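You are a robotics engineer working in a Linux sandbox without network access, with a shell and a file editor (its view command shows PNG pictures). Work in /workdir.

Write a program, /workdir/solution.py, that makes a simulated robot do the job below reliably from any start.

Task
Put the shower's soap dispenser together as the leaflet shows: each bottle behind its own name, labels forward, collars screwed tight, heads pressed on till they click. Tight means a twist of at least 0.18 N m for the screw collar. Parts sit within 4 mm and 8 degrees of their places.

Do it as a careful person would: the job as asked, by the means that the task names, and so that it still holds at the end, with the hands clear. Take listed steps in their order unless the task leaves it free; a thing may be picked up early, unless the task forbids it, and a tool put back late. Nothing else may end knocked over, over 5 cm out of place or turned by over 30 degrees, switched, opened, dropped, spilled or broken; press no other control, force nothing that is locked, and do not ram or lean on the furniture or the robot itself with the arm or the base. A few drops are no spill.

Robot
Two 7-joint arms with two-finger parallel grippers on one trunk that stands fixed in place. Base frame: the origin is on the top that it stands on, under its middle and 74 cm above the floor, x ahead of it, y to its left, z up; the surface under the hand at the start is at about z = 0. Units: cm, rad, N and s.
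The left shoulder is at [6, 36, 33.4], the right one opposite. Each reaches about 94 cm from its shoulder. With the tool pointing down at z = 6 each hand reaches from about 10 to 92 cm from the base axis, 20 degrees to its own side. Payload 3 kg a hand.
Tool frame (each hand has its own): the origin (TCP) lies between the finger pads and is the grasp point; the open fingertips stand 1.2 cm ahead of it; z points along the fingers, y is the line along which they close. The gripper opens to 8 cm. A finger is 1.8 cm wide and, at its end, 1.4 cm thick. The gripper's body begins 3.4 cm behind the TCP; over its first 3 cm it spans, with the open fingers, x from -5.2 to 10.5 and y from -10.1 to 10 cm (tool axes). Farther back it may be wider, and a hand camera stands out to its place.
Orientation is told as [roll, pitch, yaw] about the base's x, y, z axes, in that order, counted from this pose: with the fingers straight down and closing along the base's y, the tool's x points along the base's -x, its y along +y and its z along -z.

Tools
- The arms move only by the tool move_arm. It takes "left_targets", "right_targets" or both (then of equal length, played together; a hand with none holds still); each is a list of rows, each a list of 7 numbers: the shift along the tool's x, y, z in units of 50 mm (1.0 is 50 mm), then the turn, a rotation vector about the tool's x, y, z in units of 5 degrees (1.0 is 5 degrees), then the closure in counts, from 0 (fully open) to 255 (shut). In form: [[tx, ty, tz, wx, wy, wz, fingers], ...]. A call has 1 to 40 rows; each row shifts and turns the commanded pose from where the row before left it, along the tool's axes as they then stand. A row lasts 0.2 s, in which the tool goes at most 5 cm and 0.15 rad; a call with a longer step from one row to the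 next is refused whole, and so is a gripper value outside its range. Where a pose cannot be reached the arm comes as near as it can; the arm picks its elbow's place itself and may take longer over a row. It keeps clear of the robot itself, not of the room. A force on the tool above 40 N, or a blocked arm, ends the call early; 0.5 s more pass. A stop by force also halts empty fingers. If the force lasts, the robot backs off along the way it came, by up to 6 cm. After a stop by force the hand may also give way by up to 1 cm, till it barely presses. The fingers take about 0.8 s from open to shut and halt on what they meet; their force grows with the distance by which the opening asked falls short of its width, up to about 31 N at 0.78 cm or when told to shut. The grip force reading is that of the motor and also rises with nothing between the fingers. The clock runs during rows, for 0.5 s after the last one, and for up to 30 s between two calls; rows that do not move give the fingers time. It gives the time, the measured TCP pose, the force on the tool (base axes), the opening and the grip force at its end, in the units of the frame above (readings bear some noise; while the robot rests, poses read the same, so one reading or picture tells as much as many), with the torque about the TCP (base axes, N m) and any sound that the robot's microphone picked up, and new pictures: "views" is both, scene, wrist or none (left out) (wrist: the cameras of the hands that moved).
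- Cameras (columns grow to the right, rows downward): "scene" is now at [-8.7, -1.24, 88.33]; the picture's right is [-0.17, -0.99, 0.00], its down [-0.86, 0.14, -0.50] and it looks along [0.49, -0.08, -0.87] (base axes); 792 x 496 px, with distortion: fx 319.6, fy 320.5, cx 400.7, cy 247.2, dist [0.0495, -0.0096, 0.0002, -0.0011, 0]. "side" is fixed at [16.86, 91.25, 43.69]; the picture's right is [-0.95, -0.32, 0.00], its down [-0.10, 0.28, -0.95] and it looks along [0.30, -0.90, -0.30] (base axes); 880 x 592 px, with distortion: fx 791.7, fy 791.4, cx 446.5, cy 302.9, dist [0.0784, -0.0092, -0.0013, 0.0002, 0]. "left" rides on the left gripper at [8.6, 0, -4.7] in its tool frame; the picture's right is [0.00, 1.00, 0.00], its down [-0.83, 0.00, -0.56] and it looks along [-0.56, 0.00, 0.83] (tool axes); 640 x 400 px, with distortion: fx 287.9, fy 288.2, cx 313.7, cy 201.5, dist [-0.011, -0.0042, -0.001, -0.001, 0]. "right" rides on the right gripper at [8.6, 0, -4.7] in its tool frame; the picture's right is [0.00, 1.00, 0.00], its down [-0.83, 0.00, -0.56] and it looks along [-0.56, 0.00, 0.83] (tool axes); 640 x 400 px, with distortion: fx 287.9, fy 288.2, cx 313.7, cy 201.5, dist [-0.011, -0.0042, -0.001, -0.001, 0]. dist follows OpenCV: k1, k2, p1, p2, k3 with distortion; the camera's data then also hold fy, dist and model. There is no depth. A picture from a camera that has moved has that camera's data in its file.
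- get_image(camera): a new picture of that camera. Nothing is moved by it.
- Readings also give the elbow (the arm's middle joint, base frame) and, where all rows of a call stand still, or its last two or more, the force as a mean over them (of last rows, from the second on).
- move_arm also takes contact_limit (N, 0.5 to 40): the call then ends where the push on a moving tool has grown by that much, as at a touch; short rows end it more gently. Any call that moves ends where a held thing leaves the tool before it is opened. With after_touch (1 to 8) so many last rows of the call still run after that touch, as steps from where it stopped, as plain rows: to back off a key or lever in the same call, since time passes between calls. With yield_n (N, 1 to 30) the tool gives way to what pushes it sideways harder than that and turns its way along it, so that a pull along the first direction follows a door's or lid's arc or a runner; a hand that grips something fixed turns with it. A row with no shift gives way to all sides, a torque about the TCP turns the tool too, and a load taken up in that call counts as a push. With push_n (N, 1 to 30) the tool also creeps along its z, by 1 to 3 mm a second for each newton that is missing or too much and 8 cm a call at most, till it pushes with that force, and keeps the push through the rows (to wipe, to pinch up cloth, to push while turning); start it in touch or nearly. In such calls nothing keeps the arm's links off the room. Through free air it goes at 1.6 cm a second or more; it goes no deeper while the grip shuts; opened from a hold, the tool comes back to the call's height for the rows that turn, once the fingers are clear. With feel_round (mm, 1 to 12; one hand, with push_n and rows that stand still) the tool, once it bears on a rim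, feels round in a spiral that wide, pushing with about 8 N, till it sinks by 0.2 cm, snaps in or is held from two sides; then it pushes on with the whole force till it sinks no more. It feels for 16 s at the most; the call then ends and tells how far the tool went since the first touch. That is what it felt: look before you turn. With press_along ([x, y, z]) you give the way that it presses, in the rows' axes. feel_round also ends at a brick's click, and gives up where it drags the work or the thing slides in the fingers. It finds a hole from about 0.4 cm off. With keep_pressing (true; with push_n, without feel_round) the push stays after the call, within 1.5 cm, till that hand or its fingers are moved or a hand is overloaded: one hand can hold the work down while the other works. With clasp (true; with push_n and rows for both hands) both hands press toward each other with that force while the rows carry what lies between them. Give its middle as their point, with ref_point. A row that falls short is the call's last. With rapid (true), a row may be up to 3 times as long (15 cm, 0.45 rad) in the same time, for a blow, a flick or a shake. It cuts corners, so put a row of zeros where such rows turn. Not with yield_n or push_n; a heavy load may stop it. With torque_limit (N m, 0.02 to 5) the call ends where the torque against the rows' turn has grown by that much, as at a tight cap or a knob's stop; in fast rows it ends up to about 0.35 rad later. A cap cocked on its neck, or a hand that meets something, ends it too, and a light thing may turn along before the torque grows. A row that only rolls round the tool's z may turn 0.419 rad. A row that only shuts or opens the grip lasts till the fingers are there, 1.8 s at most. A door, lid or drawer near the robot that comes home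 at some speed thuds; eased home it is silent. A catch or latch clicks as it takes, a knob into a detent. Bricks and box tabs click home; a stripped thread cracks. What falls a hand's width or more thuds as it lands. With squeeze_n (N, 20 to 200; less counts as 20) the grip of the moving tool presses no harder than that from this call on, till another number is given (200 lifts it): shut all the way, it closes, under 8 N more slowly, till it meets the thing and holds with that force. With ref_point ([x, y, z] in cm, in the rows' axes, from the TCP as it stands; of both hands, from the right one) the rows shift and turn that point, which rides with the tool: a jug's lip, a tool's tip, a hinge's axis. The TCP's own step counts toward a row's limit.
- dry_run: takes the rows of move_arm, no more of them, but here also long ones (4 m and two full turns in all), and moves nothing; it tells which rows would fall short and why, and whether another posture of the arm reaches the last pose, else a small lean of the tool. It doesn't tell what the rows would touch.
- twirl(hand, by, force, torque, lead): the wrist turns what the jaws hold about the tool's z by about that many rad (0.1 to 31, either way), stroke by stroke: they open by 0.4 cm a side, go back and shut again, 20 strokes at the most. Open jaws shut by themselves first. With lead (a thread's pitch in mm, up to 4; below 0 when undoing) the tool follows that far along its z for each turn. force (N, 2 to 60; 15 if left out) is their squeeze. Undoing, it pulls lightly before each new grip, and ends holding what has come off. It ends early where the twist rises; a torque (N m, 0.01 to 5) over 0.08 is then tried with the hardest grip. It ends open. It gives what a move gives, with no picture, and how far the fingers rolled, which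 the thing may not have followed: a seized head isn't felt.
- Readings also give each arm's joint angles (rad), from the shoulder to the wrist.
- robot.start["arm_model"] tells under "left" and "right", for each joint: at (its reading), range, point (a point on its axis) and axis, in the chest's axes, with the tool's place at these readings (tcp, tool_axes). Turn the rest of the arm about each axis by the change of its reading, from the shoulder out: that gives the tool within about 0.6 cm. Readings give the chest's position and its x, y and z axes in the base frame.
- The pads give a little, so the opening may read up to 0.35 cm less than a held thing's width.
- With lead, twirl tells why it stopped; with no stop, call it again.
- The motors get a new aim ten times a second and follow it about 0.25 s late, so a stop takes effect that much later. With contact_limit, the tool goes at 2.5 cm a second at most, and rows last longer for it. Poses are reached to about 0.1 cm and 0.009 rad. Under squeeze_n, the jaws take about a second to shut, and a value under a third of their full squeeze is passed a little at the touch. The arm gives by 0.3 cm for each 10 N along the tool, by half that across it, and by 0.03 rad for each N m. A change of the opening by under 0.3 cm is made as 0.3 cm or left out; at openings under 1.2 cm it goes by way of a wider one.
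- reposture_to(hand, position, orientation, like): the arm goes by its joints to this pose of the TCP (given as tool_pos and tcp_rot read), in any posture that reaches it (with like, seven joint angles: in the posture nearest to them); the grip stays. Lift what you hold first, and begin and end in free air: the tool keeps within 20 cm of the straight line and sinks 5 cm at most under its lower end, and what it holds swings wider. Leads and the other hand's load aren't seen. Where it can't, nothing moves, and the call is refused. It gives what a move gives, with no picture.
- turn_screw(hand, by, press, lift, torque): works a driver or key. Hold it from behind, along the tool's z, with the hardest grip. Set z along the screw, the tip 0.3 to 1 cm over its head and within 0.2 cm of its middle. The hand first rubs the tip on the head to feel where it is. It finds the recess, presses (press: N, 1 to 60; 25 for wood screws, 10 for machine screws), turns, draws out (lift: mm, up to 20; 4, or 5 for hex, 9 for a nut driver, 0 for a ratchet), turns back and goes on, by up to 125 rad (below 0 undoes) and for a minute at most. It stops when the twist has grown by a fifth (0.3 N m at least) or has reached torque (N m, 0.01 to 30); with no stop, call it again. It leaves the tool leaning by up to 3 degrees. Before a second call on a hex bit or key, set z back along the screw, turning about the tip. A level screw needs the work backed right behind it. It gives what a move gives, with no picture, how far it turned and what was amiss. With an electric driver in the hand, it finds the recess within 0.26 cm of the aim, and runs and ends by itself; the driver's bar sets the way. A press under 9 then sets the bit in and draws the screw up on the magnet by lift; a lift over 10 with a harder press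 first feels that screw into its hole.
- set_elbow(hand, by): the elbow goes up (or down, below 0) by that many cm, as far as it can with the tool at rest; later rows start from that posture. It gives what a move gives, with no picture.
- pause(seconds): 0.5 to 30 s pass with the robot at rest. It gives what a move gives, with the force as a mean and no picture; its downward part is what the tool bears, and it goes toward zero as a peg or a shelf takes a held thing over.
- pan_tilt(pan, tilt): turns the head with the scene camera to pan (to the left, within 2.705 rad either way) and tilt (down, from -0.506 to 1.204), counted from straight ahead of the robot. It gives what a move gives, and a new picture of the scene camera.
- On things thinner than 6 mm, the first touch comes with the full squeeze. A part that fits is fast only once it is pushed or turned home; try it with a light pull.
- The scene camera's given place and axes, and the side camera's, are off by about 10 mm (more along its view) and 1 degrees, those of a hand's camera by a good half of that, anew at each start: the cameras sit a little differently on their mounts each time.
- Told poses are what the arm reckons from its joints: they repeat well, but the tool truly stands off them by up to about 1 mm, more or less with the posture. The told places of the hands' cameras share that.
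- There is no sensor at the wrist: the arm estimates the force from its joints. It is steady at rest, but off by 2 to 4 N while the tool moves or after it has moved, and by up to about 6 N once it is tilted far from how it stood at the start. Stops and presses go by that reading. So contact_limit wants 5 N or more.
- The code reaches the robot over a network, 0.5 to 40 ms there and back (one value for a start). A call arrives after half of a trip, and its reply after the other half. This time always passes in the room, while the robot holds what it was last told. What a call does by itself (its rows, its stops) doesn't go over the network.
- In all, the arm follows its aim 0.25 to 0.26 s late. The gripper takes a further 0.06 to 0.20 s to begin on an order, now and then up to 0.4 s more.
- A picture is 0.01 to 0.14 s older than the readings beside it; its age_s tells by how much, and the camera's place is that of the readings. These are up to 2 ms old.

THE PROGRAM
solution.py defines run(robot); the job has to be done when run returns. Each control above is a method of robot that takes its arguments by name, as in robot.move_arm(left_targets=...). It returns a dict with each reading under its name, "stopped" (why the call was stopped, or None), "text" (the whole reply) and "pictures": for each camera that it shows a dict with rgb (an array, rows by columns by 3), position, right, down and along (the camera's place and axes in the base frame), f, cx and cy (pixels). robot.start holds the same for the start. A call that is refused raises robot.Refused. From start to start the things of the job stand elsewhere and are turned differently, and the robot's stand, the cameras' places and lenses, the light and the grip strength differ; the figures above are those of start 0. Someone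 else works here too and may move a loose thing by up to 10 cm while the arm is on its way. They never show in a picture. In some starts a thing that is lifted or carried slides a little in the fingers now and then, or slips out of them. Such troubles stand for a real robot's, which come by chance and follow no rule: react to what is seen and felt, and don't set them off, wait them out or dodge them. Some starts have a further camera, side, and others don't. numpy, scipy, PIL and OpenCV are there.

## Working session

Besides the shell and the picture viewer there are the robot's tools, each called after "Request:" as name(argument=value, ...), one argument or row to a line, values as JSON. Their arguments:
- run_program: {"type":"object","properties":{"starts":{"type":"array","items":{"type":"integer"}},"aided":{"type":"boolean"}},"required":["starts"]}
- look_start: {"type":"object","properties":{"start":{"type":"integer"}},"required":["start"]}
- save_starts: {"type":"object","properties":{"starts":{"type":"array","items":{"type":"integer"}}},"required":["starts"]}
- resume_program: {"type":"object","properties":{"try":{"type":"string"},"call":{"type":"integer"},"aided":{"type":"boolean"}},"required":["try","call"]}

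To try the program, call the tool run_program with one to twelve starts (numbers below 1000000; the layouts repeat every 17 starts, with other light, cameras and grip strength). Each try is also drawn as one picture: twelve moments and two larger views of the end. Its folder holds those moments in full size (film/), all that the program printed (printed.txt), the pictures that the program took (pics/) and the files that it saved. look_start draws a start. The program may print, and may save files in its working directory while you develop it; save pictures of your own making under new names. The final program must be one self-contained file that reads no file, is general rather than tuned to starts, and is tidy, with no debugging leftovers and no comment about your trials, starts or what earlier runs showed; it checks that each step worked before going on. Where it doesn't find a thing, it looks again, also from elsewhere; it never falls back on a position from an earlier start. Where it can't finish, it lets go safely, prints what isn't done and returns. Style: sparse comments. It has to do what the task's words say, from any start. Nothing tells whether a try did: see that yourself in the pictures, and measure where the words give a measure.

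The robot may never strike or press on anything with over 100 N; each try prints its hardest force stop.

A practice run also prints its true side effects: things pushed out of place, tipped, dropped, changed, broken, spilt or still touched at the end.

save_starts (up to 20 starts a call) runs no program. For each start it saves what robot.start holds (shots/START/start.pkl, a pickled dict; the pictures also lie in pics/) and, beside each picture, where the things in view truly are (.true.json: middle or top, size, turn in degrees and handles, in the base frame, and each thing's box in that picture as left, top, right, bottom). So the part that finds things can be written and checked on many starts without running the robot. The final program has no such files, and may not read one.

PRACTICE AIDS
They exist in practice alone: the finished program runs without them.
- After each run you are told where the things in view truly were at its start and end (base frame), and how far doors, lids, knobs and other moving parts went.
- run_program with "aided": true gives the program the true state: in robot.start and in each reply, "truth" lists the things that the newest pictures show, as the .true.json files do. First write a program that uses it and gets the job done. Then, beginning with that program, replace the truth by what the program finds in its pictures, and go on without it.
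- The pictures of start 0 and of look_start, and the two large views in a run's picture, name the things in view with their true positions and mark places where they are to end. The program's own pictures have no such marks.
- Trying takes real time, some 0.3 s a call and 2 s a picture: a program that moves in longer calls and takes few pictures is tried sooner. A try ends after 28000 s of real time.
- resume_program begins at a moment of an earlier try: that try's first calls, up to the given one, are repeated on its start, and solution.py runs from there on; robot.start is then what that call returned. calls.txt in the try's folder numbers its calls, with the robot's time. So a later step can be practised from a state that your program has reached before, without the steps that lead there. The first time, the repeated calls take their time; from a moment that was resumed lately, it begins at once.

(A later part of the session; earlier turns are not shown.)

```bash
cd /workdir; cat dev/c_vision.py
```

```text
# ---------------------------------------------------------------- seeing

Edges = namedtuple("Edges", "points normals tints")
Found = namedtuple("Found", "pose score seen")
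TURNS = {"tray": 180, "stand": 180, "bottle": 90, "collar": 1, "pump": 1}


def sample(image, pixels):
    flat = pixels.reshape(-1, pixels.shape[-2], 2).astype(np.float32)
    values = cv2.remap(image, flat[..., 0], flat[..., 1], cv2.INTER_LINEAR, borderMode=cv2.BORDER_REPLICATE)
    return values.reshape(pixels.shape[:-1] + image.shape[2:])


def slopes(image, blur):
    """The gradient, levelled off so that a clear edge has a length of nearly one."""
    smooth = cv2.GaussianBlur(image, (0, 0), blur)
    slope = np.dstack([cv2.Sobel(smooth, cv2.CV_32F, 1, 0), cv2.Sobel(smooth, cv2.CV_32F, 0, 1)]) * (0.3 * blur + 0.15)
    return slope / np.sqrt(slope[..., :1] ** 2 + slope[..., 1:] ** 2 + np.float32(0.03))


class View:
    def __init__(self, picture, arm):
        self.arm, self.lens, self.tinted = arm, picture, {}
        self.told = shifted(np.eye(4), picture["position"])
        self.told[:3, :3] = Rotation.from_matrix(np.array([picture[k] for k in ("right", "down", "along")]).T).as_matrix()
        self.rgb = cv2.GaussianBlur(picture["rgb"].astype(np.float32), (0, 0), 0.6)
        self.tool = self.told @ inv(MOUNT)
        self.fingers = [(block, self.tool) for block in fingers(arm.width)]
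        self.free = np.ones(self.rgb.shape[:2], np.float32)
        for block, T in self.fingers:
            cv2.fillConvexPoly(self.free, cv2.convexHull(self.project(carry(T, block.corners)).astype(np.int32)), 0.0)

    @property
    def camera(self):
        return self.told @ self.arm.fix

    def image(self, tint):
        if tint not in self.tinted:
            logs = np.log(self.rgb + 20)
            self.tinted[tint] = np.dstack([logs, logs.min(2), logs.max(2)]) @ np.float32(tint)
        return self.tinted[tint]

    def project(self, points, camera=None):
        seen = carry(inv(self.camera if camera is None else camera), points)
        x, y = np.moveaxis(np.clip(seen[..., :2] / np.maximum(seen[..., 2:], 0.05), -2, 2), -1, 0)
        k1, k2, p1, p2, k3 = self.lens.get("dist", np.zeros(5))
        r = np.minimum(x * x + y * y, 2.5)
        gain = 1 + r * (k1 + r * (k2 + r * k3))
        u = self.lens["f"] * (x * gain + 2 * p1 * x * y + p2 * (r + 2 * x * x)) + self.lens["cx"]
        v = self.lens.get("fy", self.lens["f"]) * (y * gain + 2 * p2 * x * y + p1 * (r + 2 * y * y)) + self.lens["cy"]
        return np.stack([u, v], -1)

    def inside(self, pixels):
        return ((pixels > 4) & (pixels < np.array(self.rgb.shape[1::-1]) - 5)).all(-1)

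    def shows(self, points, solids):
        shown = self.inside(self.project(points))
        if shown.any():
            shown[shown] = ~hidden(points[shown], self.camera[:3, 3], solids + self.fingers)
        return shown

    def patch(self, face, xs, zs, solids):
        """The logs of red, green and blue on a face that looks along its -y, if the view shows it."""
        points = carry(face, np.array([(x, 0.0, z) for x in xs for z in zs]))
        shown = self.shows(points, solids)
        if shown.mean() > 0.4 and unit(self.camera[:3, 3] - points.mean(0)) @ -face[:3, 1] > 0.22:
            return np.log(sample(self.rgb, self.project(points[shown])) + 20).mean(0)


def outline(thing, pose, camera, spacing):
    """Points along the thing's edges, in its own frame, and the way out of it in the picture."""
    eye, parts = carry(inv(pose), camera[:3, 3]), [(np.zeros((0, 3)), np.zeros((0, 2)), np.zeros((0, 5)))]
    for block in thing.shape:
        seen = carry(inv(camera) @ pose, block.corners)
        way = eye - block.pose[:3, 3]
        facing = block.solid or (unit(way) @ block.pose[:3, 2] > 0.15 and np.linalg.norm(way) < block.within)
        if block.tint is None or seen[:, 2].min() < 1 or not facing:
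            continue
        flat = seen[:, :2] / seen[:, 2:]
        ring = cv2.convexHull(flat.astype(np.float32), returnPoints=False)[:, 0]
        sides = flat[np.roll(ring, -1)] - flat[ring]
        marks = np.r_[0, np.linalg.norm(sides, axis=1).cumsum()]
        place = np.interp(np.arange(0, 0.999 * marks[-1], max(spacing, marks[-1] / 1500)), marks, np.arange(len(marks)))
        side, part = place.astype(int), place[:, None] % 1
        a, b = ring[side], np.roll(ring, -1)[side]
        near, far = (1 - part) / seen[a, 2:], part / seen[b, 2:]
        points = (near * block.corners[a] + far * block.corners[b]) / (near + far)
        normals = unit(sides[side, ::-1] * [1, -1])
        others = [(other, np.eye(4)) for other in thing.shape if other.solid and other is not block]
        keep = ~hidden(points, eye, others, 0.03)
        if block.solid:
            keep &= ~hidden(points, 2 * points - eye, [solid for solid in others if solid[0].tint == block.tint], -0.05)
        parts.append((points[keep], normals[keep], np.tile(block.tint, (keep.sum(), 1))))
    return Edges(*map(np.vstack, zip(*parts)))


def edges_in(view, thing, pose, solids):
    edges = outline(thing, pose, view.camera, 0.011)
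    shown = view.shows(carry(pose, edges.points), solids)
    return Edges(*(column[shown] for column in edges))


def by_tint(edges):
    return [(tint, (edges.tints == tint).all(1)) for tint in set(map(tuple, edges.tints.tolist()))]


def measure(view, edges, pixels):
    """How far out from each pixel the edge truly lies, and how clear it is."""
    steps = np.arange(-4.5, 4.6, 0.5)
    probes = pixels[:, None] + steps[:, None] * edges.normals[:, None]
    levels = np.zeros(probes.shape[:2])
    for tint, some in by_tint(edges):
        levels[some] = sample(view.image(tint), probes[some])
    colours = sample(view.rgb, probes)
    clear = np.clip((levels[:, :-4] - levels[:, 4:]) / 0.09 - 0.15, 0, 1)
    steep = np.linalg.norm(colours[:, :-4] - colours[:, 4:], axis=2)
    peaks = (steep[:, 1:-1] >= steep[:, :-2]) & (steep[:, 1:-1] > steep[:, 2:])
    merit = peaks * (clear * np.sqrt(steep) * np.exp(-steps[2:-2] ** 2 / 10))[:, 1:-1]
    each, best = np.arange(len(pixels)), merit.argmax(1) + 1
    before, at, after = (steep[each, best + k] for k in (-1, 0, 1))
    shift = np.clip(0.25 * (after - before) / np.maximum(2 * at - before - after, 1e-6), -0.25, 0.25)
    return steps[best + 2] + shift, clear[each, best] * (merit.max(1) > 0)


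class Match:
    """A thing's edges in one view, and how they move with each way in which its pose is free."""

    def __init__(self, view, thing, pose, solids, pivots, freedoms):
        self.view, self.edges = view, edges_in(view, thing, pose, solids)
        points = carry(pose, self.edges.points)
        self.pixels = view.project(points)
        pivots = np.broadcast_to(pivots, (len(freedoms), 4, 4))
        nudged = [view.project(carry(T @ twist(way / 100) @ inv(T), points)) for T, way in zip(pivots, freedoms)]
        self.moves = 100 * (np.stack(nudged, -1) - self.pixels[..., None])
        self.across = np.einsum("nd,ndk->nk", self.edges.normals, self.moves)

    def scores(self, trials, blur, every):
        total = np.zeros(len(trials))
        for tint, some in by_tint(self.edges):
            some = np.flatnonzero(some)[::every]
            pixels = self.pixels[some] + np.einsum("ndk,tk->tnd", self.moves[some], trials, optimize=True)
            total -= np.einsum("tnd,nd->t", sample(slopes(self.view.image(tint), blur), pixels), self.edges.normals[some])
        return total * every


def fit(thing, views, solids, guess, doubt, pivot=None):
    """The pose near the guess at which the thing's edges meet those in the views.

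    doubt tells how far off the guess may be, along (cm) and about (degrees) the pivot's axes."""
    pivot = guess if pivot is None else pivot
    freedoms = np.diag(np.r_[doubt[:3], np.radians(doubt[3:])])[np.flatnonzero(doubt)]
    amount, reach, rounds = np.zeros(len(freedoms)), np.inf, 0
    while True:
        pose = pivot @ twist(amount @ freedoms) @ inv(pivot) @ guess
        matches = [Match(view, thing, pose, solids, pivot @ twist(amount @ freedoms), freedoms) for view in views]
        matches = [match for match in matches if len(match.pixels) > 5]
        if not matches:
            return Found(guess, 0.0, 0)
        across = np.vstack([match.across for match in matches])
        _, spread, axes = np.linalg.svd(across / np.sqrt(len(across)), full_matrices=False)
        spans = np.minimum(1.2 * spread, reach)
        if spans.max() > 1.6:
            step = next(s for s in 1.1 ** np.arange(80) if np.prod(2 * np.round(spans / s) + 1) < 2500)
            grid = [np.arange(-n, n + 1) * step for n in np.round(spans / step)]
            trials = np.array(list(product(*grid))) / np.maximum(spread, 1e-6) @ axes
            every = len(across) // 130 + 1
            scores = sum(match.scores(trials, np.clip(0.55 * step, 0.8, 9), every) for match in matches) / len(across)
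            amount = amount + trials[(scores - 0.04 * ((amount + trials) ** 2).sum(1)).argmax()]
            reach = min(1.3 * step, 0.6 * spans.max())
            continue
        offsets, clear = map(np.concatenate, zip(*(measure(m.view, m.edges, m.pixels) for m in matches)))
        if rounds == 4:
            return Found(pose, (clear * np.exp(-(offsets / 1.6) ** 4)).mean(), len(offsets))
        change = np.zeros(len(amount))
        for scale in (1.5, 0.8, 0.6):
            weights = clear / (1 + ((offsets - across @ change) / scale) ** 2) * 2 / max(len(offsets), 15)
            normal = across.T @ (weights[:, None] * across) + np.eye(len(amount))
            change = np.linalg.solve(normal, across.T @ (weights * offsets) - amount)
        amount, reach, rounds = amount + change, 0.0, rounds + 1


def scan(thing, views, region, lie):
    """Poses on the table, lying so, at which the views show something like the thing's upper edges."""
    radius = np.linalg.norm(carry(lie, thing.skin)[:, :2], axis=1).max()
    cell = float(np.clip(radius / 22, 0.22, 1.0))
    edges = outline(thing, lie, frame(z=70.0, roll=180), max(radius / 400, 0.005))
    points, normals = carry(lie, edges.points), np.c_[edges.normals * [1, -1], np.zeros(len(edges.normals))]
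    pad = int(radius / cell) + 3
    xs, ys = (np.arange(low - pad * cell, high + pad * cell, cell) for low, high in (region[:2], region[2:]))
    ground, shape = np.stack(np.meshgrid(xs, ys, 0.0), -1)[:, :, 0], (len(ys) - 2 * pad, len(xs) - 2 * pad)
    keys, layers = [(tuple(tint), round(z / cell) * cell) for tint, z in zip(edges.tints.tolist(), points[:, 2])], {}
    for tint, z in set(keys):
        total, count = 0.0, 0.0
        for view in views:
            pixels, grain = view.project(ground + z * UP), cell * view.lens["f"] / view.camera[2, 3]
            flat = sample(cv2.GaussianBlur(view.image(tint), (0, 0), 0.4 * grain), pixels)
            shown = view.inside(pixels) * sample(view.free, pixels)
            total, count = total + np.moveaxis(slopes(flat, 1.0), 2, 0) * shown, count + shown
        layers[tint, z] = np.ascontiguousarray(total / np.maximum(count, 1), np.float32)
    turns = TURNS.get(thing.kind, 360) if abs(lie[2, 2]) > 0.99 else 360
    best, best_yaw = np.zeros(shape, np.float32), np.zeros(shape)
    for yaw in np.arange(0, turns, np.degrees(2.2 * cell / radius)):
        total, cells = np.zeros(shape, np.float32), np.round(carry(frame(yaw=yaw), points) / cell).astype(int) + pad
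        for key, (i, j, _), (nx, ny, _) in zip(keys, cells, np.float32(carry(frame(yaw=yaw), normals))):
            layer = layers[key][:, j:j + shape[0], i:i + shape[1]]
            total -= nx * layer[0] + ny * layer[1]
        best_yaw[total > best], best = yaw, np.maximum(best, total)
    peaks = np.argwhere((best == maximum_filter(best, int(2.0 / cell) | 1)) & (best > 0.12 * len(keys)))
    return [(best[j, i] / len(keys), frame(xs[i + pad], ys[j + pad], 0.0, best_yaw[j, i]) @ lie) for j, i in peaks]


def calibrate(rig, things, views, play):
    """Find how each hand's camera truly sits on its mount, from many views of the same things."""
    doubts = np.r_[np.tile(np.repeat([2.0, 0.04], 3), 2), np.tile(np.repeat([0.06, 0.002], 3), len(views)),
                   np.tile([2.0, 2.0, 0.05], len(things))]
    own, moved = 12 + 6 * np.arange(len(views)), 12 + 6 * len(views) + 3 * np.arange(len(things))
    freedoms, parts = np.vstack([-np.eye(6), np.eye(6)[[0, 1, 5]]]), []
    for (i, view), (k, thing) in product(enumerate(views), enumerate(things)):
        solids = rig.solids(thing)
        found = fit(thing, [view], solids, thing.pose, (play, play, 0, 0, 0, 2 * play))
        found = fit(thing, [view], solids, found.pose, play * np.array([0.25, 0.25, 0.5, 1, 1, 1]))
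        if found.score > 0.55 and found.seen > 20:
            match = Match(view, thing, found.pose, solids, 6 * [view.camera] + 3 * [thing.pose], freedoms)
            offsets, clear = measure(view, match.edges, match.pixels)
            misses = match.pixels - view.project(carry(thing.pose, match.edges.points))
            rates, mount = np.zeros((len(clear), len(doubts))), 6 * rig.arms.index(view.arm)
            rates[:, np.r_[mount:mount + 6, own[i]:own[i] + 6, moved[k]:moved[k] + 3]] = match.across[:, np.r_[:6, :9]]
            parts.append((rates, offsets + (misses * match.edges.normals).sum(1), clear * min(1, 30 / len(clear))))
    if parts:
        (rates, misses, weights), x = map(np.concatenate, zip(*parts)), np.zeros(len(doubts))
        for scale in (30, 3, 1, 0.7, 0.7):
            trust = weights / (1 + ((misses - rates @ x) / scale) ** 2)
            x = np.linalg.solve(rates.T @ (trust[:, None] * rates) + np.diag(doubts ** -2), rates.T @ (trust * misses))
        for arm, change in zip(rig.arms, x[:12].reshape(2, 6)):
            arm.fix = arm.fix @ twist(change)
        for thing, k in zip(things, moved):
            thing.set(thing.pose @ twist(x[k:k + 3] @ freedoms[6:]))
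```

```bash
cd /workdir; cat dev/d_scene.py
```

```text
# ---------------------------------------------------------------- keeping track of the things

# The score from which a fit is believed, and how far off a first guess of the turn may be.
SURE = {"caddy": 0.55, "leaflet": 0.5, "stand": 0.5, "tray": 0.55, "bottle": 0.6, "pump": 0.5, "collar": 0.7, "head": 0.62}
SWING = {"caddy": 4, "leaflet": 5, "stand": 5, "tray": 5, "bottle": 12, "pump": 0, "collar": 0, "head": 20}
HUES = np.array([(-0.6, 1.2, -0.6), (0.35, -0.1, -0.25), (-0.6, -0.2, 0.8)])
SPOTS = [(22, 20), (48, 20), (22, -20), (48, -20)]
MORE_SPOTS = [(35, 0), (18, 0), (55, 0), (35, 38), (35, -38), (58, 38), (58, -38), (20, -45), (20, 45)]
ROUND = np.arange(0, 360, 30)


def around(pose, reach):
    x, y = pose[:2, 3]
    return max(x - reach, TABLE[0]), min(x + reach, TABLE[1]), max(y - reach, TABLE[2]), min(y + reach, TABLE[3])


class Scene:
    def __init__(self, rig):
        self.rig, self.faced = rig, set()
        self.caddy, self.leaflet, self.stand, self.tray = map(Thing, ("caddy", "leaflet", "stand", "tray"))
        self.bottles = {colour: Thing("bottle", colour) for colour in COLOURS}
        self.pumps, self.collars, self.heads = ([Thing(kind) for _ in WELLS] for kind in ("pump", "collar", "head"))
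        rig.things = [self.caddy, self.leaflet, self.stand, *self.bottles.values(), self.tray,
                      *self.pumps, *self.collars, *self.heads]

    def lost(self):
        return [thing for thing in self.rig.things if thing.place is None]

    def peer(self, target, distance, yaws, leans, arm=None, extra=0.0):
        """A view of the target, by the hand that holds something or else by the one that is out."""
        arms = [arm for arm in self.rig.arms if arm.load] or ([arm] if arm else self.rig.arms)
        for arm in sorted(arms, key=lambda arm: np.linalg.norm(arm.pose[:3, 3] - target)):
            if arm.visit(vantages(target, distance, yaws, leans), extra):
                return [arm.look()]
        return []

    def overlook(self, spot, distance=48.0):
        return self.peer(np.r_[spot, 0.0], distance, ROUND, (34, 20))

    def vacant(self, thing, poses):
        core = thing.skin + 0.5 * (thing.skin.mean(0) - thing.skin)
        points = carry_all(np.array(poses), np.vstack([core, thing.shape[0].pose[:3, 3]]))
        return clearance(points, 0.0, self.rig.solids(thing)) > -0.2

    def right_colour(self, thing, pose, views):
        if not thing.colour:
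            return True
        faces = [pose @ frame(z=10.4, roll=-90)] + [pose @ frame(z=1.6, yaw=yaw) @ frame(y=-2.5) for yaw in (0, 90, 180, 270)]
        patches = [view.patch(face, (-1.8, 1.8), (-1.0, 0.0, 1.0), self.rig.solids(thing)) for face in faces for view in views]
        patches = [patch for patch in patches if patch is not None]
        return bool(patches) and list(COLOURS)[(HUES @ np.median(patches, 0)).argmax()] == thing.colour

    def candidates(self, thing, views, region, count):
        """The places in the region that look most like the thing, the best first."""
        poses = [pose for _, pose in sorted(scan(thing, views, region, np.eye(4)), key=lambda peak: -peak[0])[:150]]
        poses = [pose for pose, free in zip(poses, self.vacant(thing, poses)) if free] if poses else []
        play = 3.0 if thing is self.leaflet else 1.0
        doubt, solids = (play, play, 0, 0, 0, SWING[thing.kind]), self.rig.solids(thing)
        fits = [fit(thing, views, solids, pose, doubt) for pose in poses[:count]]
        fits = [found for found in fits if found.score > SURE[thing.kind] and found.seen > 15]
        return sorted(fits, key=lambda found: -found.score * found.seen ** 0.15)

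    def search(self, views, things, near=None):
        """Give a pose to each of these lost things that the views show."""
        for name in dict.fromkeys(thing.name for thing in things if thing.kind != "pump"):
            like = [thing for thing in things if thing.name == name]
            for found in self.candidates(like[0], views, TABLE if near is None else around(near, 14), 4 + 2 * len(like)):
                if like and self.vacant(like[0], [found.pose])[0] and self.right_colour(like[0], found.pose, views):
                    self.faced.discard(like[0])
                    like.pop(0).set(found.pose)

    def survey(self):
        rig, views = self.rig, []
        for arm in rig.arms:
            arm.surface()
        for spot in SPOTS:
            views += self.peer(np.r_[spot, 0.0], 48.0, [0], [34], rig.arms[spot[1] < 0]) or self.overlook(spot)
        for spot in MORE_SPOTS:
            fits = [found for view in views for found in self.candidates(self.caddy, [view], TABLE, 2) if found.seen > 100]
            if fits:
                self.caddy.set(max(fits, key=lambda found: found.score * found.seen ** 0.5).pose)
                break
            views += self.overlook(spot)
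        else:
            raise Stuck("the caddy is nowhere to be seen")
        calibrate(self.caddy, views, [])
        self.search(views, [self.leaflet])
        distance, front = 30.0 if self.leaflet.pose is not None else 40.0, yaw_of(self.caddy.pose) + 90
        offsets = np.arange(-45, 46, 15)
        for arm, yaw in product(rig.arms[::-1], (120, 0, -120)):
            views += self.peer(self.caddy.pose[:3, 3] + 3.6 * UP, distance, front + yaw + offsets, (0, 15), arm,
                               np.repeat((offsets / 30) ** 2, 2))
        calibrate(self.caddy, views, rig.solids(self.caddy))
        self.leaflet.set(None)
        self.search(views, self.lost())
        for index, pump in enumerate(self.pumps):
            pump.base, pump.place = self.stand, frame((index - 1) * PUMP_PITCH, 0.0, STAND_TOP)
        self.recover(views)
        self.order = self.read_names(views)
        return views

    def recover(self, views=()):
        """Look for what is lost: first where it was last seen, then all over the table."""
        views = list(views)
        spots = [(self.rig.last_seen[thing][:2, 3], distance) for distance in (40.0, 50.0) for thing in self.lost()
                 if thing in self.rig.last_seen]
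        for spot, distance in spots + [(spot, 48.0) for spot in MORE_SPOTS + SPOTS]:
            if not self.lost():
                return
            fresh = self.overlook(spot, distance)
            views += fresh
            for some in (fresh, views[-4:]) if fresh else ():
                self.search(some, self.lost())
        if self.lost() == [self.leaflet]:
            self.rig.things.remove(self.leaflet)
        if self.lost():
            raise Stuck(f"the {self.lost()[0].name} is nowhere to be seen")

    def read_names(self, views):
        """The colours of the caddy's name plates, from its left to its right."""
        caddy, fresh = self.caddy, views
        for offset in (0, 35, -35, 60, -60, None):
            totals = dict.fromkeys(permutations(range(3)), 0.0)
            for view in fresh:
                plates = [view.patch(caddy.pose @ frame(x, -6.5), np.linspace(-2.8, 2.8, 15), (1.2, 1.6, 2.0, 2.4),
                                     self.rig.solids()) for x, _ in WELLS]
                for order in totals if all(plate is not None for plate in plates) else ():
                    totals[order] += sum(HUES[hue] @ plate for hue, plate in zip(order, plates))
            second, best = sorted(totals, key=totals.get)[-2:]
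            if totals[best] > totals[second] + 0.1:
                return [list(COLOURS)[hue] for hue in best]
            if offset is not None:
                yaws = yaw_of(caddy.pose) + 90 + offset + np.array([0, 10, -10])
                fresh = self.peer(carry(caddy.pose, np.array([0, -6.5, 2])), 32.0, yaws, (0, 12, -12))
        raise Stuck("the names on the caddy cannot be read")

    def label_contrasts(self, bottle, views):
        """For each face, how much paler it is where a label would be; nan if unseen."""
        contrasts, solids = np.full(4, np.nan), self.rig.solids()
        for side in range(4):
            face = bottle.pose @ frame(yaw=90 * side) @ frame(y=-2.5)
            pairs = [(view.patch(face, (-1.4, -0.5, 0.5, 1.4), (3.7, 4.9, 6.1, 7.4), solids),
                      view.patch(face, (-1.4, 0.0, 1.4), (1.6, 9.2), solids)) for view in views]
            seen = [(label - bare)[bare.argmin()] for label, bare in pairs if label is not None and bare is not None]
            contrasts[side] = np.median(seen) if seen else np.nan
        return contrasts

    def face(self, bottle, views=()):
        """Turn the bottle's frame so that its front is the face with the label."""
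        views = list(views)
        for side, lean in product((0, 2, 1, 3), (0, 12)):
            if bottle in self.faced:
                return
            contrasts = self.label_contrasts(bottle, views)
            if np.isnan(contrasts[side]) and not (contrasts > 0.33).any() and np.isnan(contrasts).sum() > 1:
                yaws = yaw_of(bottle.pose) + 90 * side + 90 + np.array([0, 20, -20, 40, -40])
                fresh = self.peer(bottle.pose[:3, 3] + 5 * UP, 28.0, yaws, [lean])
                if fresh and not self.follow(bottle, fresh[0]):
                    raise Slipped(f"the {bottle.name} has been moved")
                views += fresh
                contrasts = self.label_contrasts(bottle, views)
            if (contrasts > 0.33).any() or np.isnan(contrasts).sum() == 1:
                bottle.set(bottle.pose @ frame(yaw=90 * np.nan_to_num(contrasts, nan=0.33).argmax()), bottle.base)
                self.faced.add(bottle)
        if bottle not in self.faced:
            raise Slipped(f"the label of the {bottle.name} is not to be seen")

    def share_shown(self, thing, view):
        edges = outline(thing, thing.pose, view.camera, 0.02)
        shown = view.shows(carry(thing.pose, edges.points), self.rig.solids(thing))
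        return shown.mean() if len(shown) else 0.0

    def follow(self, thing, view):
        """Bring a loose thing's pose up to date. False if it has been moved, or is lost."""
        was, solids = thing.pose, self.rig.solids(thing)
        found = fit(thing, [view], solids, was, (0.6, 0.6, 0, 0, 0, SWING[thing.kind] / 2))
        if found.score < 0.75 and thing.kind != "pump":
            rivals = [rival for rival in self.candidates(thing, [view], around(was, 13), 3)
                      if rival.score > found.score + 0.1 and rival.seen > found.seen / 2
                      and self.right_colour(thing, rival.pose, [view])]
            if rivals and np.linalg.norm(rivals[0].pose[:3, 3] - was[:3, 3]) > 0.7:
                self.faced.discard(thing)
                thing.set(rivals[0].pose)
                return False
        if found.score < SURE[thing.kind] - 0.15:
            self.rig.lose(thing)
            return False
        thing.set(found.pose, thing.base)
        return True

    def review(self, view, spot, *but):
        """Check the loose things near a spot that the hand is to go to."""
        for thing in self.rig.things:
            loose = thing.base is None and thing.pose is not None and thing is not self.leaflet and thing not in but
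            if loose and np.linalg.norm(carry(thing.pose, thing.skin)[:, :2] - spot[:2], axis=1).min() < 22:
                if self.share_shown(thing, view) > 0.6 and not self.follow(thing, view):
                    raise Slipped(f"the {thing.name} has been moved")
```

```bash
cd /workdir; cat dev/e_job.py; cat dev/z_dev.py; cat dev/dbg.py
```

```text
# ---------------------------------------------------------------- the job

SPIN = {"tray": 0.7, "bottle": 0.7, "pump": 0, "collar": 0, "head": 6}
SPINS = {"tray": (0, 180), "bottle": (0,), "head": (0,), "pump": range(0, 360, 15), "collar": range(0, 360, 15)}
TIGHT, TRIES = 0.25, 4


class Job:
    def __init__(self, robot):
        self.rig = Rig(robot)
        self.scene, self.planner = Scene(self.rig), Planner(self.rig)
        self.caddy = self.scene.caddy

    def take(self, thing, plan):
        arm, scene, lift = plan.arm, self.scene, LIFT[thing.kind]

        def tool(height):
            return raised(thing.pose @ plan.grasp, height)

        arm.setbacks.append(tool(0.0))
        arm.travel(arm.aloft(tool(lift), HOVER), plan.pick)
        if not arm.can_reach(tool(lift), tool(0.0)):
            raise Slipped(f"the {arm.name} hand does not reach the {thing.name} that way")
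        view = arm.look()
        scene.review(view, thing.pose[:3, 3], thing)
        self.aim_at(thing, view)
        arm.grip(plan.width + WIDEN)
        there = arm.line(tool(lift), 3.0) and arm.line(tool(3.0), 3.0)
        if there:
            self.aim_at(thing, arm.look())
        if not (there and arm.line(tool(2.6), 1.0) and arm.lower(arm.pose[2, 3] - tool(0.0)[2, 3])):
            raise Slipped(f"the {arm.name} hand met something on its way to the {thing.name}")
        arm.grip(0.0)
        if abs(arm.width - plan.width + 0.1) > 0.35:
            arm.grip(plan.width + WIDEN)
            raise Slipped(f"the {arm.name} hand missed the {thing.name}")
        thing.set(shifted(thing.pose, ((arm.pose - tool(0.0))[:3, 3] @ arm.pose[:3, 1]) * arm.pose[:3, 1]), arm)
        arm.load, arm.load_width, self.taken_as = thing, arm.width, thing.place
        arm.setbacks.pop()
        arm.rise(lift, 1.5)

    def aim_at(self, thing, view):
        if self.scene.share_shown(thing, view) > 0.25 and not self.scene.follow(thing, view):
            raise Slipped(f"the {thing.name} is not where it was")

    def see_hold(self, arm, view):
        """Find how the thing sits in the fingers: as it was taken, unless it has clearly slid."""
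        thing, solids = arm.load, self.rig.solids(arm.load)
        pivot, spin = frame(*arm.pose[:3, 3], yaw_of(arm.pose @ frame(yaw=90)) + 90), SPIN[thing.kind]
        firm = fit(thing, [view], solids, arm.pose @ self.taken_as, (0.4, 0.3, 0.07, 0.4, 0.5, spin), pivot)
        slid = fit(thing, [view], solids, arm.pose @ self.taken_as, (0.7, 0.2, 1.0, 0.4, 6, spin), pivot)
        found = slid if slid.score > firm.score + 0.07 and slid.seen > 0.85 * firm.seen else firm
        if found.score > 0.3:
            thing.set(found.pose, arm)
            if found is slid:
                self.taken_as = thing.place
        return found.score > 0.3

    def see_caddy(self, view):
        if self.scene.share_shown(self.caddy, view) > 0.15 and not self.scene.follow(self.caddy, view):
            raise Slipped("the caddy has been moved")

    def see_part(self, part, view):
        """Find where a part on the caddy stands within its play."""
        found = fit(part, [view], self.rig.solids(part), part.pose, (0.25, 0.25, 0, 0, 0, 0))
        if found.score > 0.45:
            part.set(found.pose, self.caddy)
        return found.score > 0.45

    def bring(self, arm, seat, base, under):
        """Bring the held thing over its seat, and say where that is as the hand's camera sees it."""
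        thing, entry = arm.load, ENTRY[arm.load.kind]
        rise = max(entry, RETREAT)
        spins = np.array([frame(yaw=yaw) for yaw in SPINS[thing.kind]])
        goal = seat if base is None else base.pose @ seat
        tools = goal @ spins @ inv(thing.place)
        costs, postures = arm.rate(tools, arm.load_width + RELEASE, self.rig.solids(thing), rise, HOVER, least=0.1)
        tops, skin = raised(tools, entry), carry(goal, thing.skin)[::3]
        costs += [3 * hidden(skin, (top @ MOUNT)[:3, 3], self.rig.solids(thing)).mean() ** 2 for top in tops]
        best = (costs + 0.12 * np.abs(postures - arm.joints).sum(1)).argmin()
        if not np.isfinite(costs[best]):
            raise Slipped(f"the {arm.name} hand cannot bring the {thing.name} to its place")
        arm.setbacks.append(tools[best])
        arm.travel(arm.aloft(raised(tools[best], rise), HOVER), postures[best])
        for height in (rise, entry, entry):
            view = arm.look()
            self.scene.review(view, goal[:3, 3], self.caddy)
            if base is not None:
                self.see_caddy(view)
                goal = base.pose @ seat
            if under and self.see_part(under, view):
                goal = shifted(goal, (under.pose - goal)[:3, 3] * [1, 1, 0])
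            self.see_hold(arm, view)
            if not arm.line(raised(goal @ spins[best], height) @ inv(thing.place), 2.0):
                raise Slipped(f"the {thing.name} met something over its place")
        return goal @ spins[best]

    def put(self, arm, seat, base=None, under=None):
        """True if the held thing is at its seat and let go, False if it is still held."""
        thing = arm.load
        for attempt in range(TRIES):
            try:
                self.scene.recover()
                goal = self.bring(arm, seat, base, under)
                if not self.seat(arm, goal, thing.kind == "head" and base is not None):
                    raise Slipped(f"the {thing.name} does not go into its place")
                arm.setbacks.pop()
                self.release(arm, goal, base)
                return True
            except Slipped as trouble:
                if not arm.load:
                    raise
                print(trouble)
                arm.back_off()
        return False

    def seat(self, arm, goal, snaps):
        """Lower the held thing, feeling for the way if it sticks; True if it is home."""
        thing = arm.load
        arm.lower(thing.pose[2, 3] - goal[2, 3] + 0.4)
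        if snaps:
            return self.press(arm) or "snap" in str(arm.feel(28).get("heard"))
        for last in (False, True):
            self.see_hold(arm, arm.look())
            if np.abs((carry(thing.pose, thing.skin) - carry(goal, thing.skin))[:, 2]).max() < 0.45 and thing.pose[2, 3] - goal[2, 3] < 0.27:
                return True
            if not last:
                arm.feel(9)
        return False

    def press(self, arm):
        """Push a head down on its pump till it clicks."""
        rest = arm.read("contact_force")[2]
        for _ in range(7):
            if "snap" in str(arm.push(0.3).get("heard")):
                arm.push(-0.4)
                return True
            if arm.read("contact_force")[2] - rest > 29:
                break
        arm.push(-1.0)
        return False

    def release(self, arm, goal, base):
        thing, arm.load = arm.load, None
        thing.set(goal, base)
        arm.grip(arm.load_width + RELEASE)
        arm.rise(RETREAT)

    def mount(self, things, seat, under=None):
        """Put one of these like things at its seat on the caddy, and give it back."""
        for attempt in range(3 * TRIES):
            try:
                self.scene.recover()
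                loose = [thing for thing in things if thing.base is not self.caddy]
                if things[0].colour:
                    self.scene.face(things[0])
                thing, plan = self.planner.plan(loose, self.caddy.pose @ seat)
                origin = thing.place, thing.base
                self.take(thing, plan)
                if plan.final and self.put(plan.arm, seat, self.caddy, under):
                    return thing
                if not (not plan.final and self.put(plan.arm, plan.goal) or self.put(plan.arm, *origin)):
                    raise Stuck(f"the {thing.name} cannot be put down")
            except Slipped as trouble:
                print(trouble)
                for arm in self.rig.arms:
                    arm.back_off()
        raise Stuck(f"the {things[0].name} could not be put in its place")

    def screw(self, collar):
        tools = np.array([pointing(*collar.pose[:2, 3], 15.0, yaw) for yaw in range(0, 360, 15)])
        plans = []
        for arm in self.rig.arms:
            costs, postures = arm.rate(tools, 4.6, self.rig.solids(collar), RETREAT, HOVER, least=0.1)
            costs = costs + 0.3 * np.abs(postures[:, 6] + 0.8) + 0.1 * np.abs(postures - arm.joints).sum(1)
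            plans.append((costs.min(), arm, tools[costs.argmin()], postures[costs.argmin()]))
        _, arm, tool, posture = min(plans, key=lambda plan: plan[0])
        arm.travel(raised(tool, RETREAT), posture)
        for height in (3.5, 3.5):
            view = arm.look()
            self.see_caddy(view)
            self.see_part(collar, view)
            tool = shifted(tool, (collar.pose - tool)[:3, 3] * [1, 1, 0])
            arm.line(raised(tool, height), 2.0)
        arm.grip(4.6)
        arm.lower(arm.pose[2, 3] - tool[2, 3])
        for by in (21.0, 4.0, 4.0):
            reply = self.rig.call("twirl", hand=arm.name, by=by, lead=10 * THREAD_LEAD, force=20, torque=TIGHT)
            if "twist" in str(reply["stopped"]):
                break
        else:
            raise Stuck("a collar does not get tight")
        arm.closure = int(255 * (1 - arm.width / 8))
        collar.set(raised(collar.pose, COLLAR_END - collar.pose[2, 3]), self.caddy)
        arm.rise(RETREAT)

    def run(self):
        scene = self.scene
        views = scene.survey()
        for bottle in scene.bottles.values():
            scene.face(bottle, views)
        self.mount([scene.tray], frame(0.0, SLOT_Y, TRAY_Z))
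        bottles = [self.mount([scene.bottles[colour]], frame(*well, BOTTLE_Z)) for colour, well in zip(scene.order, WELLS)]
        pumps = [self.mount(scene.pumps, frame(*well, PUMP_Z), bottle) for well, bottle in zip(WELLS, bottles)]
        for well, bottle in zip(WELLS, bottles):
            self.screw(self.mount(scene.collars, frame(*well, COLLAR_START), bottle))
        for well, pump in zip(WELLS, pumps):
            self.mount(scene.heads, frame(*well, HEAD_END), pump)
        for arm in self.rig.arms:
            arm.park()


def run(robot):
    try:
        Job(robot).run()
    except Stuck as trouble:
        print("Not done:", trouble)


import sys; sys.path.insert(0,'/workdir/dev')
import dbg
run = dbg.wrap(globals())
"""Development wrapper: logs steps, views and (in aided runs) errors against the truth to log.txt / log.pkl."""
import pickle,time,traceback,numpy as np,lib,builtins,copy
def wrap(g):
    inner=g['run'];out=[];looks=[];S={}
    def log(*a):
        rig=S.get('rig');S['f'].write(f"[{rig.reading['time_s'] if rig else 0:6.1f} c{S['n']}] "+' '.join(str(x) for x in a)+'\n');S['f'].flush()
    def truth_err(thing,pose):
        T=S['rig'].reading.get('truth') or S.get('truth')
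        if not T or pose is None: return ''
        c=[t for t in lib.true_things(g,T) if t.name==thing.name]
        if not c: return ''
        t=min(c,key=lambda t:np.linalg.norm((t.pose-pose)[:3,3]));tn=g['TURNS'].get(t.kind,360)
        if t.kind=='bottle' and thing in S['scene'].faced: tn=360
        d=(pose-t.pose)[:3,3];y=(g['yaw_of'](pose)-g['yaw_of'](t.pose)+tn/2)%tn-tn/2
        return f"err {d[0]:.2f} {d[1]:.2f} {d[2]:.2f} yaw {y:.1f} tilt {t.tilt}/{np.degrees(np.arccos(min(1,pose[2,2]))):.1f}"
    def patch(cls,name,show=None):
        f=getattr(cls,name)
        def w(self,*a,**k):
            if show: log('>',name,show(self,*a,**k))
            return f(self,*a,**k)
        setattr(cls,name,w)
    Rig,Arm,Scene,Job=g['Rig'],g['Arm'],g['Scene'],g['Job']
    call=Rig.call
    def call2(self,control,**a):
        S['rig']=self;S['n']+=1
        try: r=call(self,control,**a)
        except Exception as e: log('REFUSED',control,str(e)[:200],{k:np.round(x,2).tolist() for k,x in a.items() if k in('position','orientation','like')},'from',self.reading.get(a.get('hand','')+'_joint angles'));raise
        if r.get('truth'): S['truth']=r['truth']
        if control=='twirl' or 'feel_round' in a or 'short' in r['text']:
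            log('  TEXT',control,' / '.join(l for l in r['text'].split('\n') if not l.startswith(('left_','right_','chest','head pan','time_s','truth')))[:520],[r.get(h+'_joint angles') for h in('left','right') if a.get('hand')==h or h+'_targets' in a])
        if r.get('stopped') or r.get('heard') or control=='twirl' or 'feel_round' in a:
            h=a.get('hand') or ('left' if 'left_targets' in a else 'right')
            log('  ',control,h,'stopped:',str(r.get('stopped')).replace('stopped in','').replace('the force on the tool changed by as much as was asked','TOUCH').split(';')[0][:90],'heard:',r.get('heard'),r.get(h+'_tool_pos'),r.get(h+'_contact_force'),r.get(h+'_width'))
        return r
    Rig.call=call2
    look=Arm.look
    def look2(self):
        v=look(self);v.n=len(looks);r=self.rig.reading
        looks.append(dict(hand=self.name,pic=v.lens,reply={k:x for k,x in r.items() if k not in('pictures','text')},fix=self.fix,call=S['n'],fits=[],
            things=[(t.kind,t.colour,t.pose,type(t.base).__name__) for t in self.rig.things]))
        return v
    Arm.look=look2
    fit=g['fit']
    def fit2(thing,views,solids,guess,doubt,pivot=None):
        r=fit(thing,views,solids,guess,doubt,pivot)
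        who=traceback.extract_stack(limit=3);who=[w.name for w in who]
        if len(views)==1 and 'candidates' not in who and 'calibrate' not in who:
            looks[views[0].n]['fits'].append((thing.kind,thing.colour,guess,doubt,pivot,r.pose,r.score))
            d=g['apart'](guess,r.pose)
            if 'review' not in who or r.score<.6: log(f"    v{views[0].n} {who[-2]} {thing.name} s{r.score:.2f} n{r.seen} moved {d[0]:.2f}/{d[1]:.1f}",truth_err(thing,r.pose))
        return r
    g['fit']=fit2
    init=Scene.__init__
    def init2(self,rig): init(self,rig);S['scene']=self;S['rig']=rig
    Scene.__init__=init2
    patch(Job,'take',lambda s,t,p:f"{t.name} {p.arm.name} cost {p.cost:.1f} at {t.pose[:3,3].round(1)} lean {np.degrees(np.arccos(min(1,-(t.pose@p.grasp)[2,2]))):.0f} final {p.final}")
    arrive=Arm.arrive
    def arrive2(self,goal,reply):
        ok=arrive(self,goal,reply)
        if not ok and not reply['stopped']: log('  OFF',self.name,np.round(g['apart'](goal,self.pose),2),goal[:3,3].round(1),self.joints)
        return ok
    Arm.arrive=arrive2
    patch(Job,'put',lambda s,*a,**k:'');patch(Job,'screw',lambda s,*a:'')
    patch(Job,'release',lambda s,a,goal,*b:f"tcp z {a.pose[2,3]:.2f} over seat {a.load.pose[2,3]-goal[2,3]:.2f}")
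    patch(Scene,'search',lambda s,v,t,*a:f"{len(v)} views {[x.name for x in t]}"+(str([(u['name'],u['centre'],u['yaw'],u['tilt']) for u in S.get('truth',[]) if any(x.kind in u['name'] and (x.colour or '') in u['name'] for x in t)]) if len(t)<3 else ''))
    patch(Rig,'lose',lambda s,t:f"{t.name} {t.pose[:3,3].round(1)}")
    def run(robot):
        S['f']=open('log.txt','w');S['n']=0;t0=time.process_time()
        def pr(*a):
            log('PRINT',*a)
            if 'ot done' in str(a[0]): builtins.print(*a)
        g['print']=pr
        try: inner(robot)
        except Exception: log(traceback.format_exc());builtins.print(traceback.format_exc()[-900:])
        finally:
            log('cpu',round(time.process_time()-t0));pickle.dump(looks,open('log.pkl','wb'))
    return run
```

```bash
cd /workdir; cat dev/lib.py; cat dev/t26.py; cat dev/t19.py; cat sum.sh; cat dev/show.py; ls runs
```

```text
import pickle,json,time,sys,glob,os
def load_parts(g,*names):
    for n in names: exec(compile(open(f'/workdir/dev/{n}.py').read(),n,'exec'),g)
class Fake:
    class Refused(Exception): pass
    def __init__(s,start): s.start=start
def true_things(g,T):
    import numpy as np
    frame=g['frame'];out=[]
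    def Thing(k,P,c=None):
        t=g['Thing'](k,c);t.set(P);return t
    for t in T:
        n=t['name'];c=t['centre'];z=t['foot_top_z'][0];P=frame(c[0],c[1],z,t['yaw'])
        if 'caddy' in n: th=Thing('caddy',P)
        elif 'tray' in n: th=Thing('tray',P)
        elif 'bottle' in n: th=Thing('bottle',P,n.split()[0])
        elif 'dip pump' in n: th=Thing('pump',P@frame(z=10.8))
        elif 'collar' in n: th=Thing('collar',P)
        elif 'head' in n: th=Thing('head',P@frame(y=1.5))
        elif 'stand' in n: th=Thing('stand',P)
        elif 'leaflet' in n: th=Thing('leaflet',P)
        else: continue
        th.tilt=t['tilt'];out.append(th)
    return out
def layout(s):
    seen=[]
    for f in sorted(glob.glob(f'/workdir/shots/{s%17}/pics/*.true.json')):
        for t in json.load(open(f))['things']:
            if not any(u['name']==t['name'] and u['centre']==t['centre'] for u in seen): seen.append(t)
    return seen
class FakeArm:
    def __init__(s,name):
        import numpy as np
        s.name=name;s.fix=np.eye(4);s.width=8.0
def dataset(g,path):
    L=pickle.load(open(path,'rb'));arms={h:FakeArm(h) for h in ('left','right')};views=[];seen=[]
    for tag,h,pic,r in L:
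        arms[h].width=r[h+'_width'];v=g['View'](pic,arms[h]);v.tag=tag;v.reply=r;views.append(v)
        for t in r.get('truth',[]):
            if not any(u['name']==t['name'] and u['centre']==t['centre'] for u in seen): seen.append(t)
    return views,true_things(g,seen),arms
def draw(g,view,items,scale=1):
    import cv2,numpy as np
    im=cv2.resize(view.lens['rgb'][...,::-1].copy(),None,fx=scale,fy=scale,interpolation=cv2.INTER_CUBIC)
    for thing,pose,solids in items:
        e=g['edges_in'](view,thing,pose,solids)
        if not len(e.points): continue
        px=view.project(g['carry'](pose,e.points));o,c=g['measure'](view,e,px)
        for p,oo,cc in zip(px,o,c):
            q=((p+.5)*scale-.5).round().astype(int);im[max(q[1]-scale//2,0):q[1]+1,max(q[0]-scale//2,0):q[0]+1]=(0,255,0) if cc>.5 and abs(oo)<1.3 else (0,0,255)
    return im
def sheet(ims,f,cols):
    import cv2,numpy as np
    ims=list(ims)
    while len(ims)%cols: ims.append(ims[0]*0)
    cv2.imwrite(f,np.vstack([np.hstack(ims[i:i+cols]) for i in range(0,len(ims),cols)]))
"""replay: recalibrate with variant, refit logged looks; errors along tool x,y"""
from t19 import *
np.set_printoptions(precision=2,suppress=True,linewidth=170)
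kinds=sys.argv[1].split(',');exec(sys.argv[2] if len(sys.argv)>2 else '')
class R:
    def solids(s,*but): return [x for t in s.things if t not in but for x in t.solids()]
S=collections.defaultdict(list);rel=collections.defaultdict(list);t0=time.time()
for s in (3,5,7,8,10,11,12):
    run=f'015_start{s}';rig=R();rig.arms=[FakeArm('left'),FakeArm('right')];arms={a.name:a for a in rig.arms};vs=[]
    for n in range(10):
        v,_,e=look(run,n);v.arm=arms[e['hand']];vs.append(v)
    rig.things=look(run,10)[1];caddy=[t for t in rig.things if t.kind=='caddy']
    calibrate(rig,caddy,vs[:4],2.0);calibrate(rig,caddy,vs,2.0)
    calibrate(rig,[t for t in rig.things if t.kind in kinds],vs,.4)
    pick={}
    for n,e in enumerate(LOGS[run]):
        P=hand(e);A=axes(P);v=None;held=[t[0] for t in e['things'] if t[3]=='Arm']
        for k,c,guess,doubt,pivot,pose,score in e['fits']:
            t=truth_of(e,k,c,pose)
            if t is None or score<.4 or pivot is not None: continue
            d=A@(pose-P)[:3,3]
            if doubt[0]<.3: tag='part'
            elif k=='caddy': tag='caddy' if held and held[0] in('tray','bottle') else None
            elif np.hypot(*d[:2])<4 and k!='stand': tag='low' if P[2,3]-pose[2,3]-grasps(k).tools[0][2,3]<3.7 else 'high'
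            else: tag=None
            if not tag: continue
            if v is None: v,T,_=look(run,n);v.arm=arms[e['hand']]
            m=mine(T,k,c,guess);r=fit(m,[v],[x for u in T if u is not m for x in u.solids()],pose,doubt)
            err=(A@(r.pose-t.pose)[:3,3])[:2];S[k,tag].append(err)
            if tag=='low': pick[k]=err
            if tag in('part','caddy') and held and held[0] in pick: rel[held[0]].append(pick[held[0]]-err)
    del LOGS[run]
print(sys.argv[1:],round(time.time()-t0))
print('; '.join(f"{k[0]} {k[1]} {np.mean(S[k],0)[0]:.2f}±{np.std(S[k],0)[0]:.2f} y{np.std(S[k],0)[1]:.2f}" for k in sorted(S)))
print('REL','; '.join(f"{k} {np.mean(v,0)[0]:.2f}±{np.std(v,0)[0]:.2f}" for k,v in rel.items()))
"""errors of every logged fit along the hand's horizontal x and y"""
from show import *
import collections
def truth_of(e,kind,colour,pose):
    c=[t for t in true_things(globals(),e['reply'].get('truth',[])) if t.kind==kind and t.colour==colour]
    if not c: return None
    t=min(c,key=lambda t:np.linalg.norm((t.pose-pose)[:3,3]))
    return t if np.linalg.norm((t.pose-pose)[:3,3])<1 else None
def hand(e):
    h=e['hand'];r=e['reply'];ro,p,y=np.degrees(r[h+'_tcp_rot']);return frame(*r[h+'_tool_pos'],y,p,ro)@DOWN
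def axes(P):
    y=P[:3,1];x=np.cross(y,-UP);return np.array([x,y,UP])
if __name__=='__main__':
  S=collections.defaultdict(list)
  for d in sorted(glob.glob(f'/workdir/runs/{sys.argv[1]}_*')):
    run=os.path.basename(d);look(run,0)
    for e in LOGS[run]:
        P=hand(e);A=axes(P)
        if P[2,2]>-.99: continue
        for k,c,guess,doubt,pivot,pose,score in e['fits']:
            t=truth_of(e,k,c,pose)
            if t is None or score<.4: continue
            rel=A@(pose-P)[:3,3]
            if pivot is not None:
                S[k,'hold slid' if doubt[2]>.5 else 'hold firm'].append((run,e['hand'],*(A@(pose-t.pose)[:3,3])))
                if doubt[2]<.5: S[k,'hold mech'].append((run,e['hand'],*(A@(guess-t.pose)[:3,3])))
            elif doubt[0]<.3: S[k,'part'].append((run,e['hand'],*(A@(pose-t.pose)[:3,3])))
            elif k=='caddy': S[k,'caddy'].append((run,e['hand'],*(A@(pose-t.pose)[:3,3])))
            elif np.hypot(*rel[:2])<4: S[k,'pick '+('low' if P[2,3]-pose[2,3]-grasps(k).tools[0][2,3]<3.5 else 'high')].append((run,e['hand'],*(A@(pose-t.pose)[:3,3])))
    del LOGS[run]
  for key in sorted(S):
    v=np.array([r[2:] for r in S[key]]);print(key,len(v),'mean',v.mean(0).round(2),'sd',v.std(0).round(2))
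#!/bin/bash
# sum.sh NNN : unusual lines of each log
for d in /workdir/runs/$1_*; do echo "== $(basename $d) $(tail -1 $d/log.txt) feel:$(grep -c 'first touch' $d/log.txt) released:$(grep -c '> release' $d/log.txt)"; grep -E "PRINT|REFUSED|OFF|> lose|Error|force on the tool (was|rose|exce)" $d/log.txt | cut -c1-${2:-150} | head -${3:-8}; done
"""show.py run:view[:x,y,w,h] ... -> v/a.png with the fits of that look"""
from lib import *
load_parts(globals(),'a_model','b_motion','c_vision','d_scene','e_job')
LOGS={}
def look(run,n):
    if run not in LOGS: LOGS[run]=pickle.load(open(glob.glob(f'/workdir/runs/{run}/log.pkl')[0],'rb'))
    e=LOGS[run][n];a=FakeArm(e['hand']);a.fix=e['fix'];a.width=e['reply'][e['hand']+'_width'];v=View(e['pic'],a);T=[]
    for k,c,p,b in e['things']:
        t=Thing(k,c);t.set(p);t.b=b;T.append(t)
    return v,T,e
def mine(T,kind,colour,pose):
    return min((t for t in T if t.kind==kind and t.colour==colour and t.pose is not None),key=lambda t:np.linalg.norm((t.pose-pose)[:3,3]))
if __name__=='__main__':
    ims=[]
    for a in sys.argv[1:]:
        run,n,*box=a.split(':');v,T,e=look(run,int(n));items=[]
        for k,c,guess,doubt,pivot,pose,score in e['fits']:
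            t=mine(T,k,c,guess);items.append((t,pose,[s for u in T if u is not t for s in u.solids()]))
        x,y,w=map(int,box[0].split(',')) if box else (0,0,640);sc=max(1,round(640/w))
        im=draw(globals(),v,items,sc)[y*sc:(y+w*5//8)*sc,x*sc:(x+w)*sc];ims.append(cv2.resize(im,(640,400)))
    sheet(ims,'/workdir/v/a.png',2 if len(ims)<5 else 3)
002_start1
003_start0
004_start0
005_start0
006_start0
007_start0
008_start0
009_start1
009_start15
010_start17
010_start19
010_start20
010_start21
010_start22
010_start23
010_start24
010_start25
010_start26
010_start27
010_start28
010_start29
011_start0
012_start1
012_start2
012_start3
012_start4
012_start5
012_start6
013_start1
013_start2
013_start3
013_start5
014_start1
014_start3
015_start1
015_start10
015_start11
015_start12
015_start2
015_start3
015_start5
015_start7
015_start8
015_start9
```

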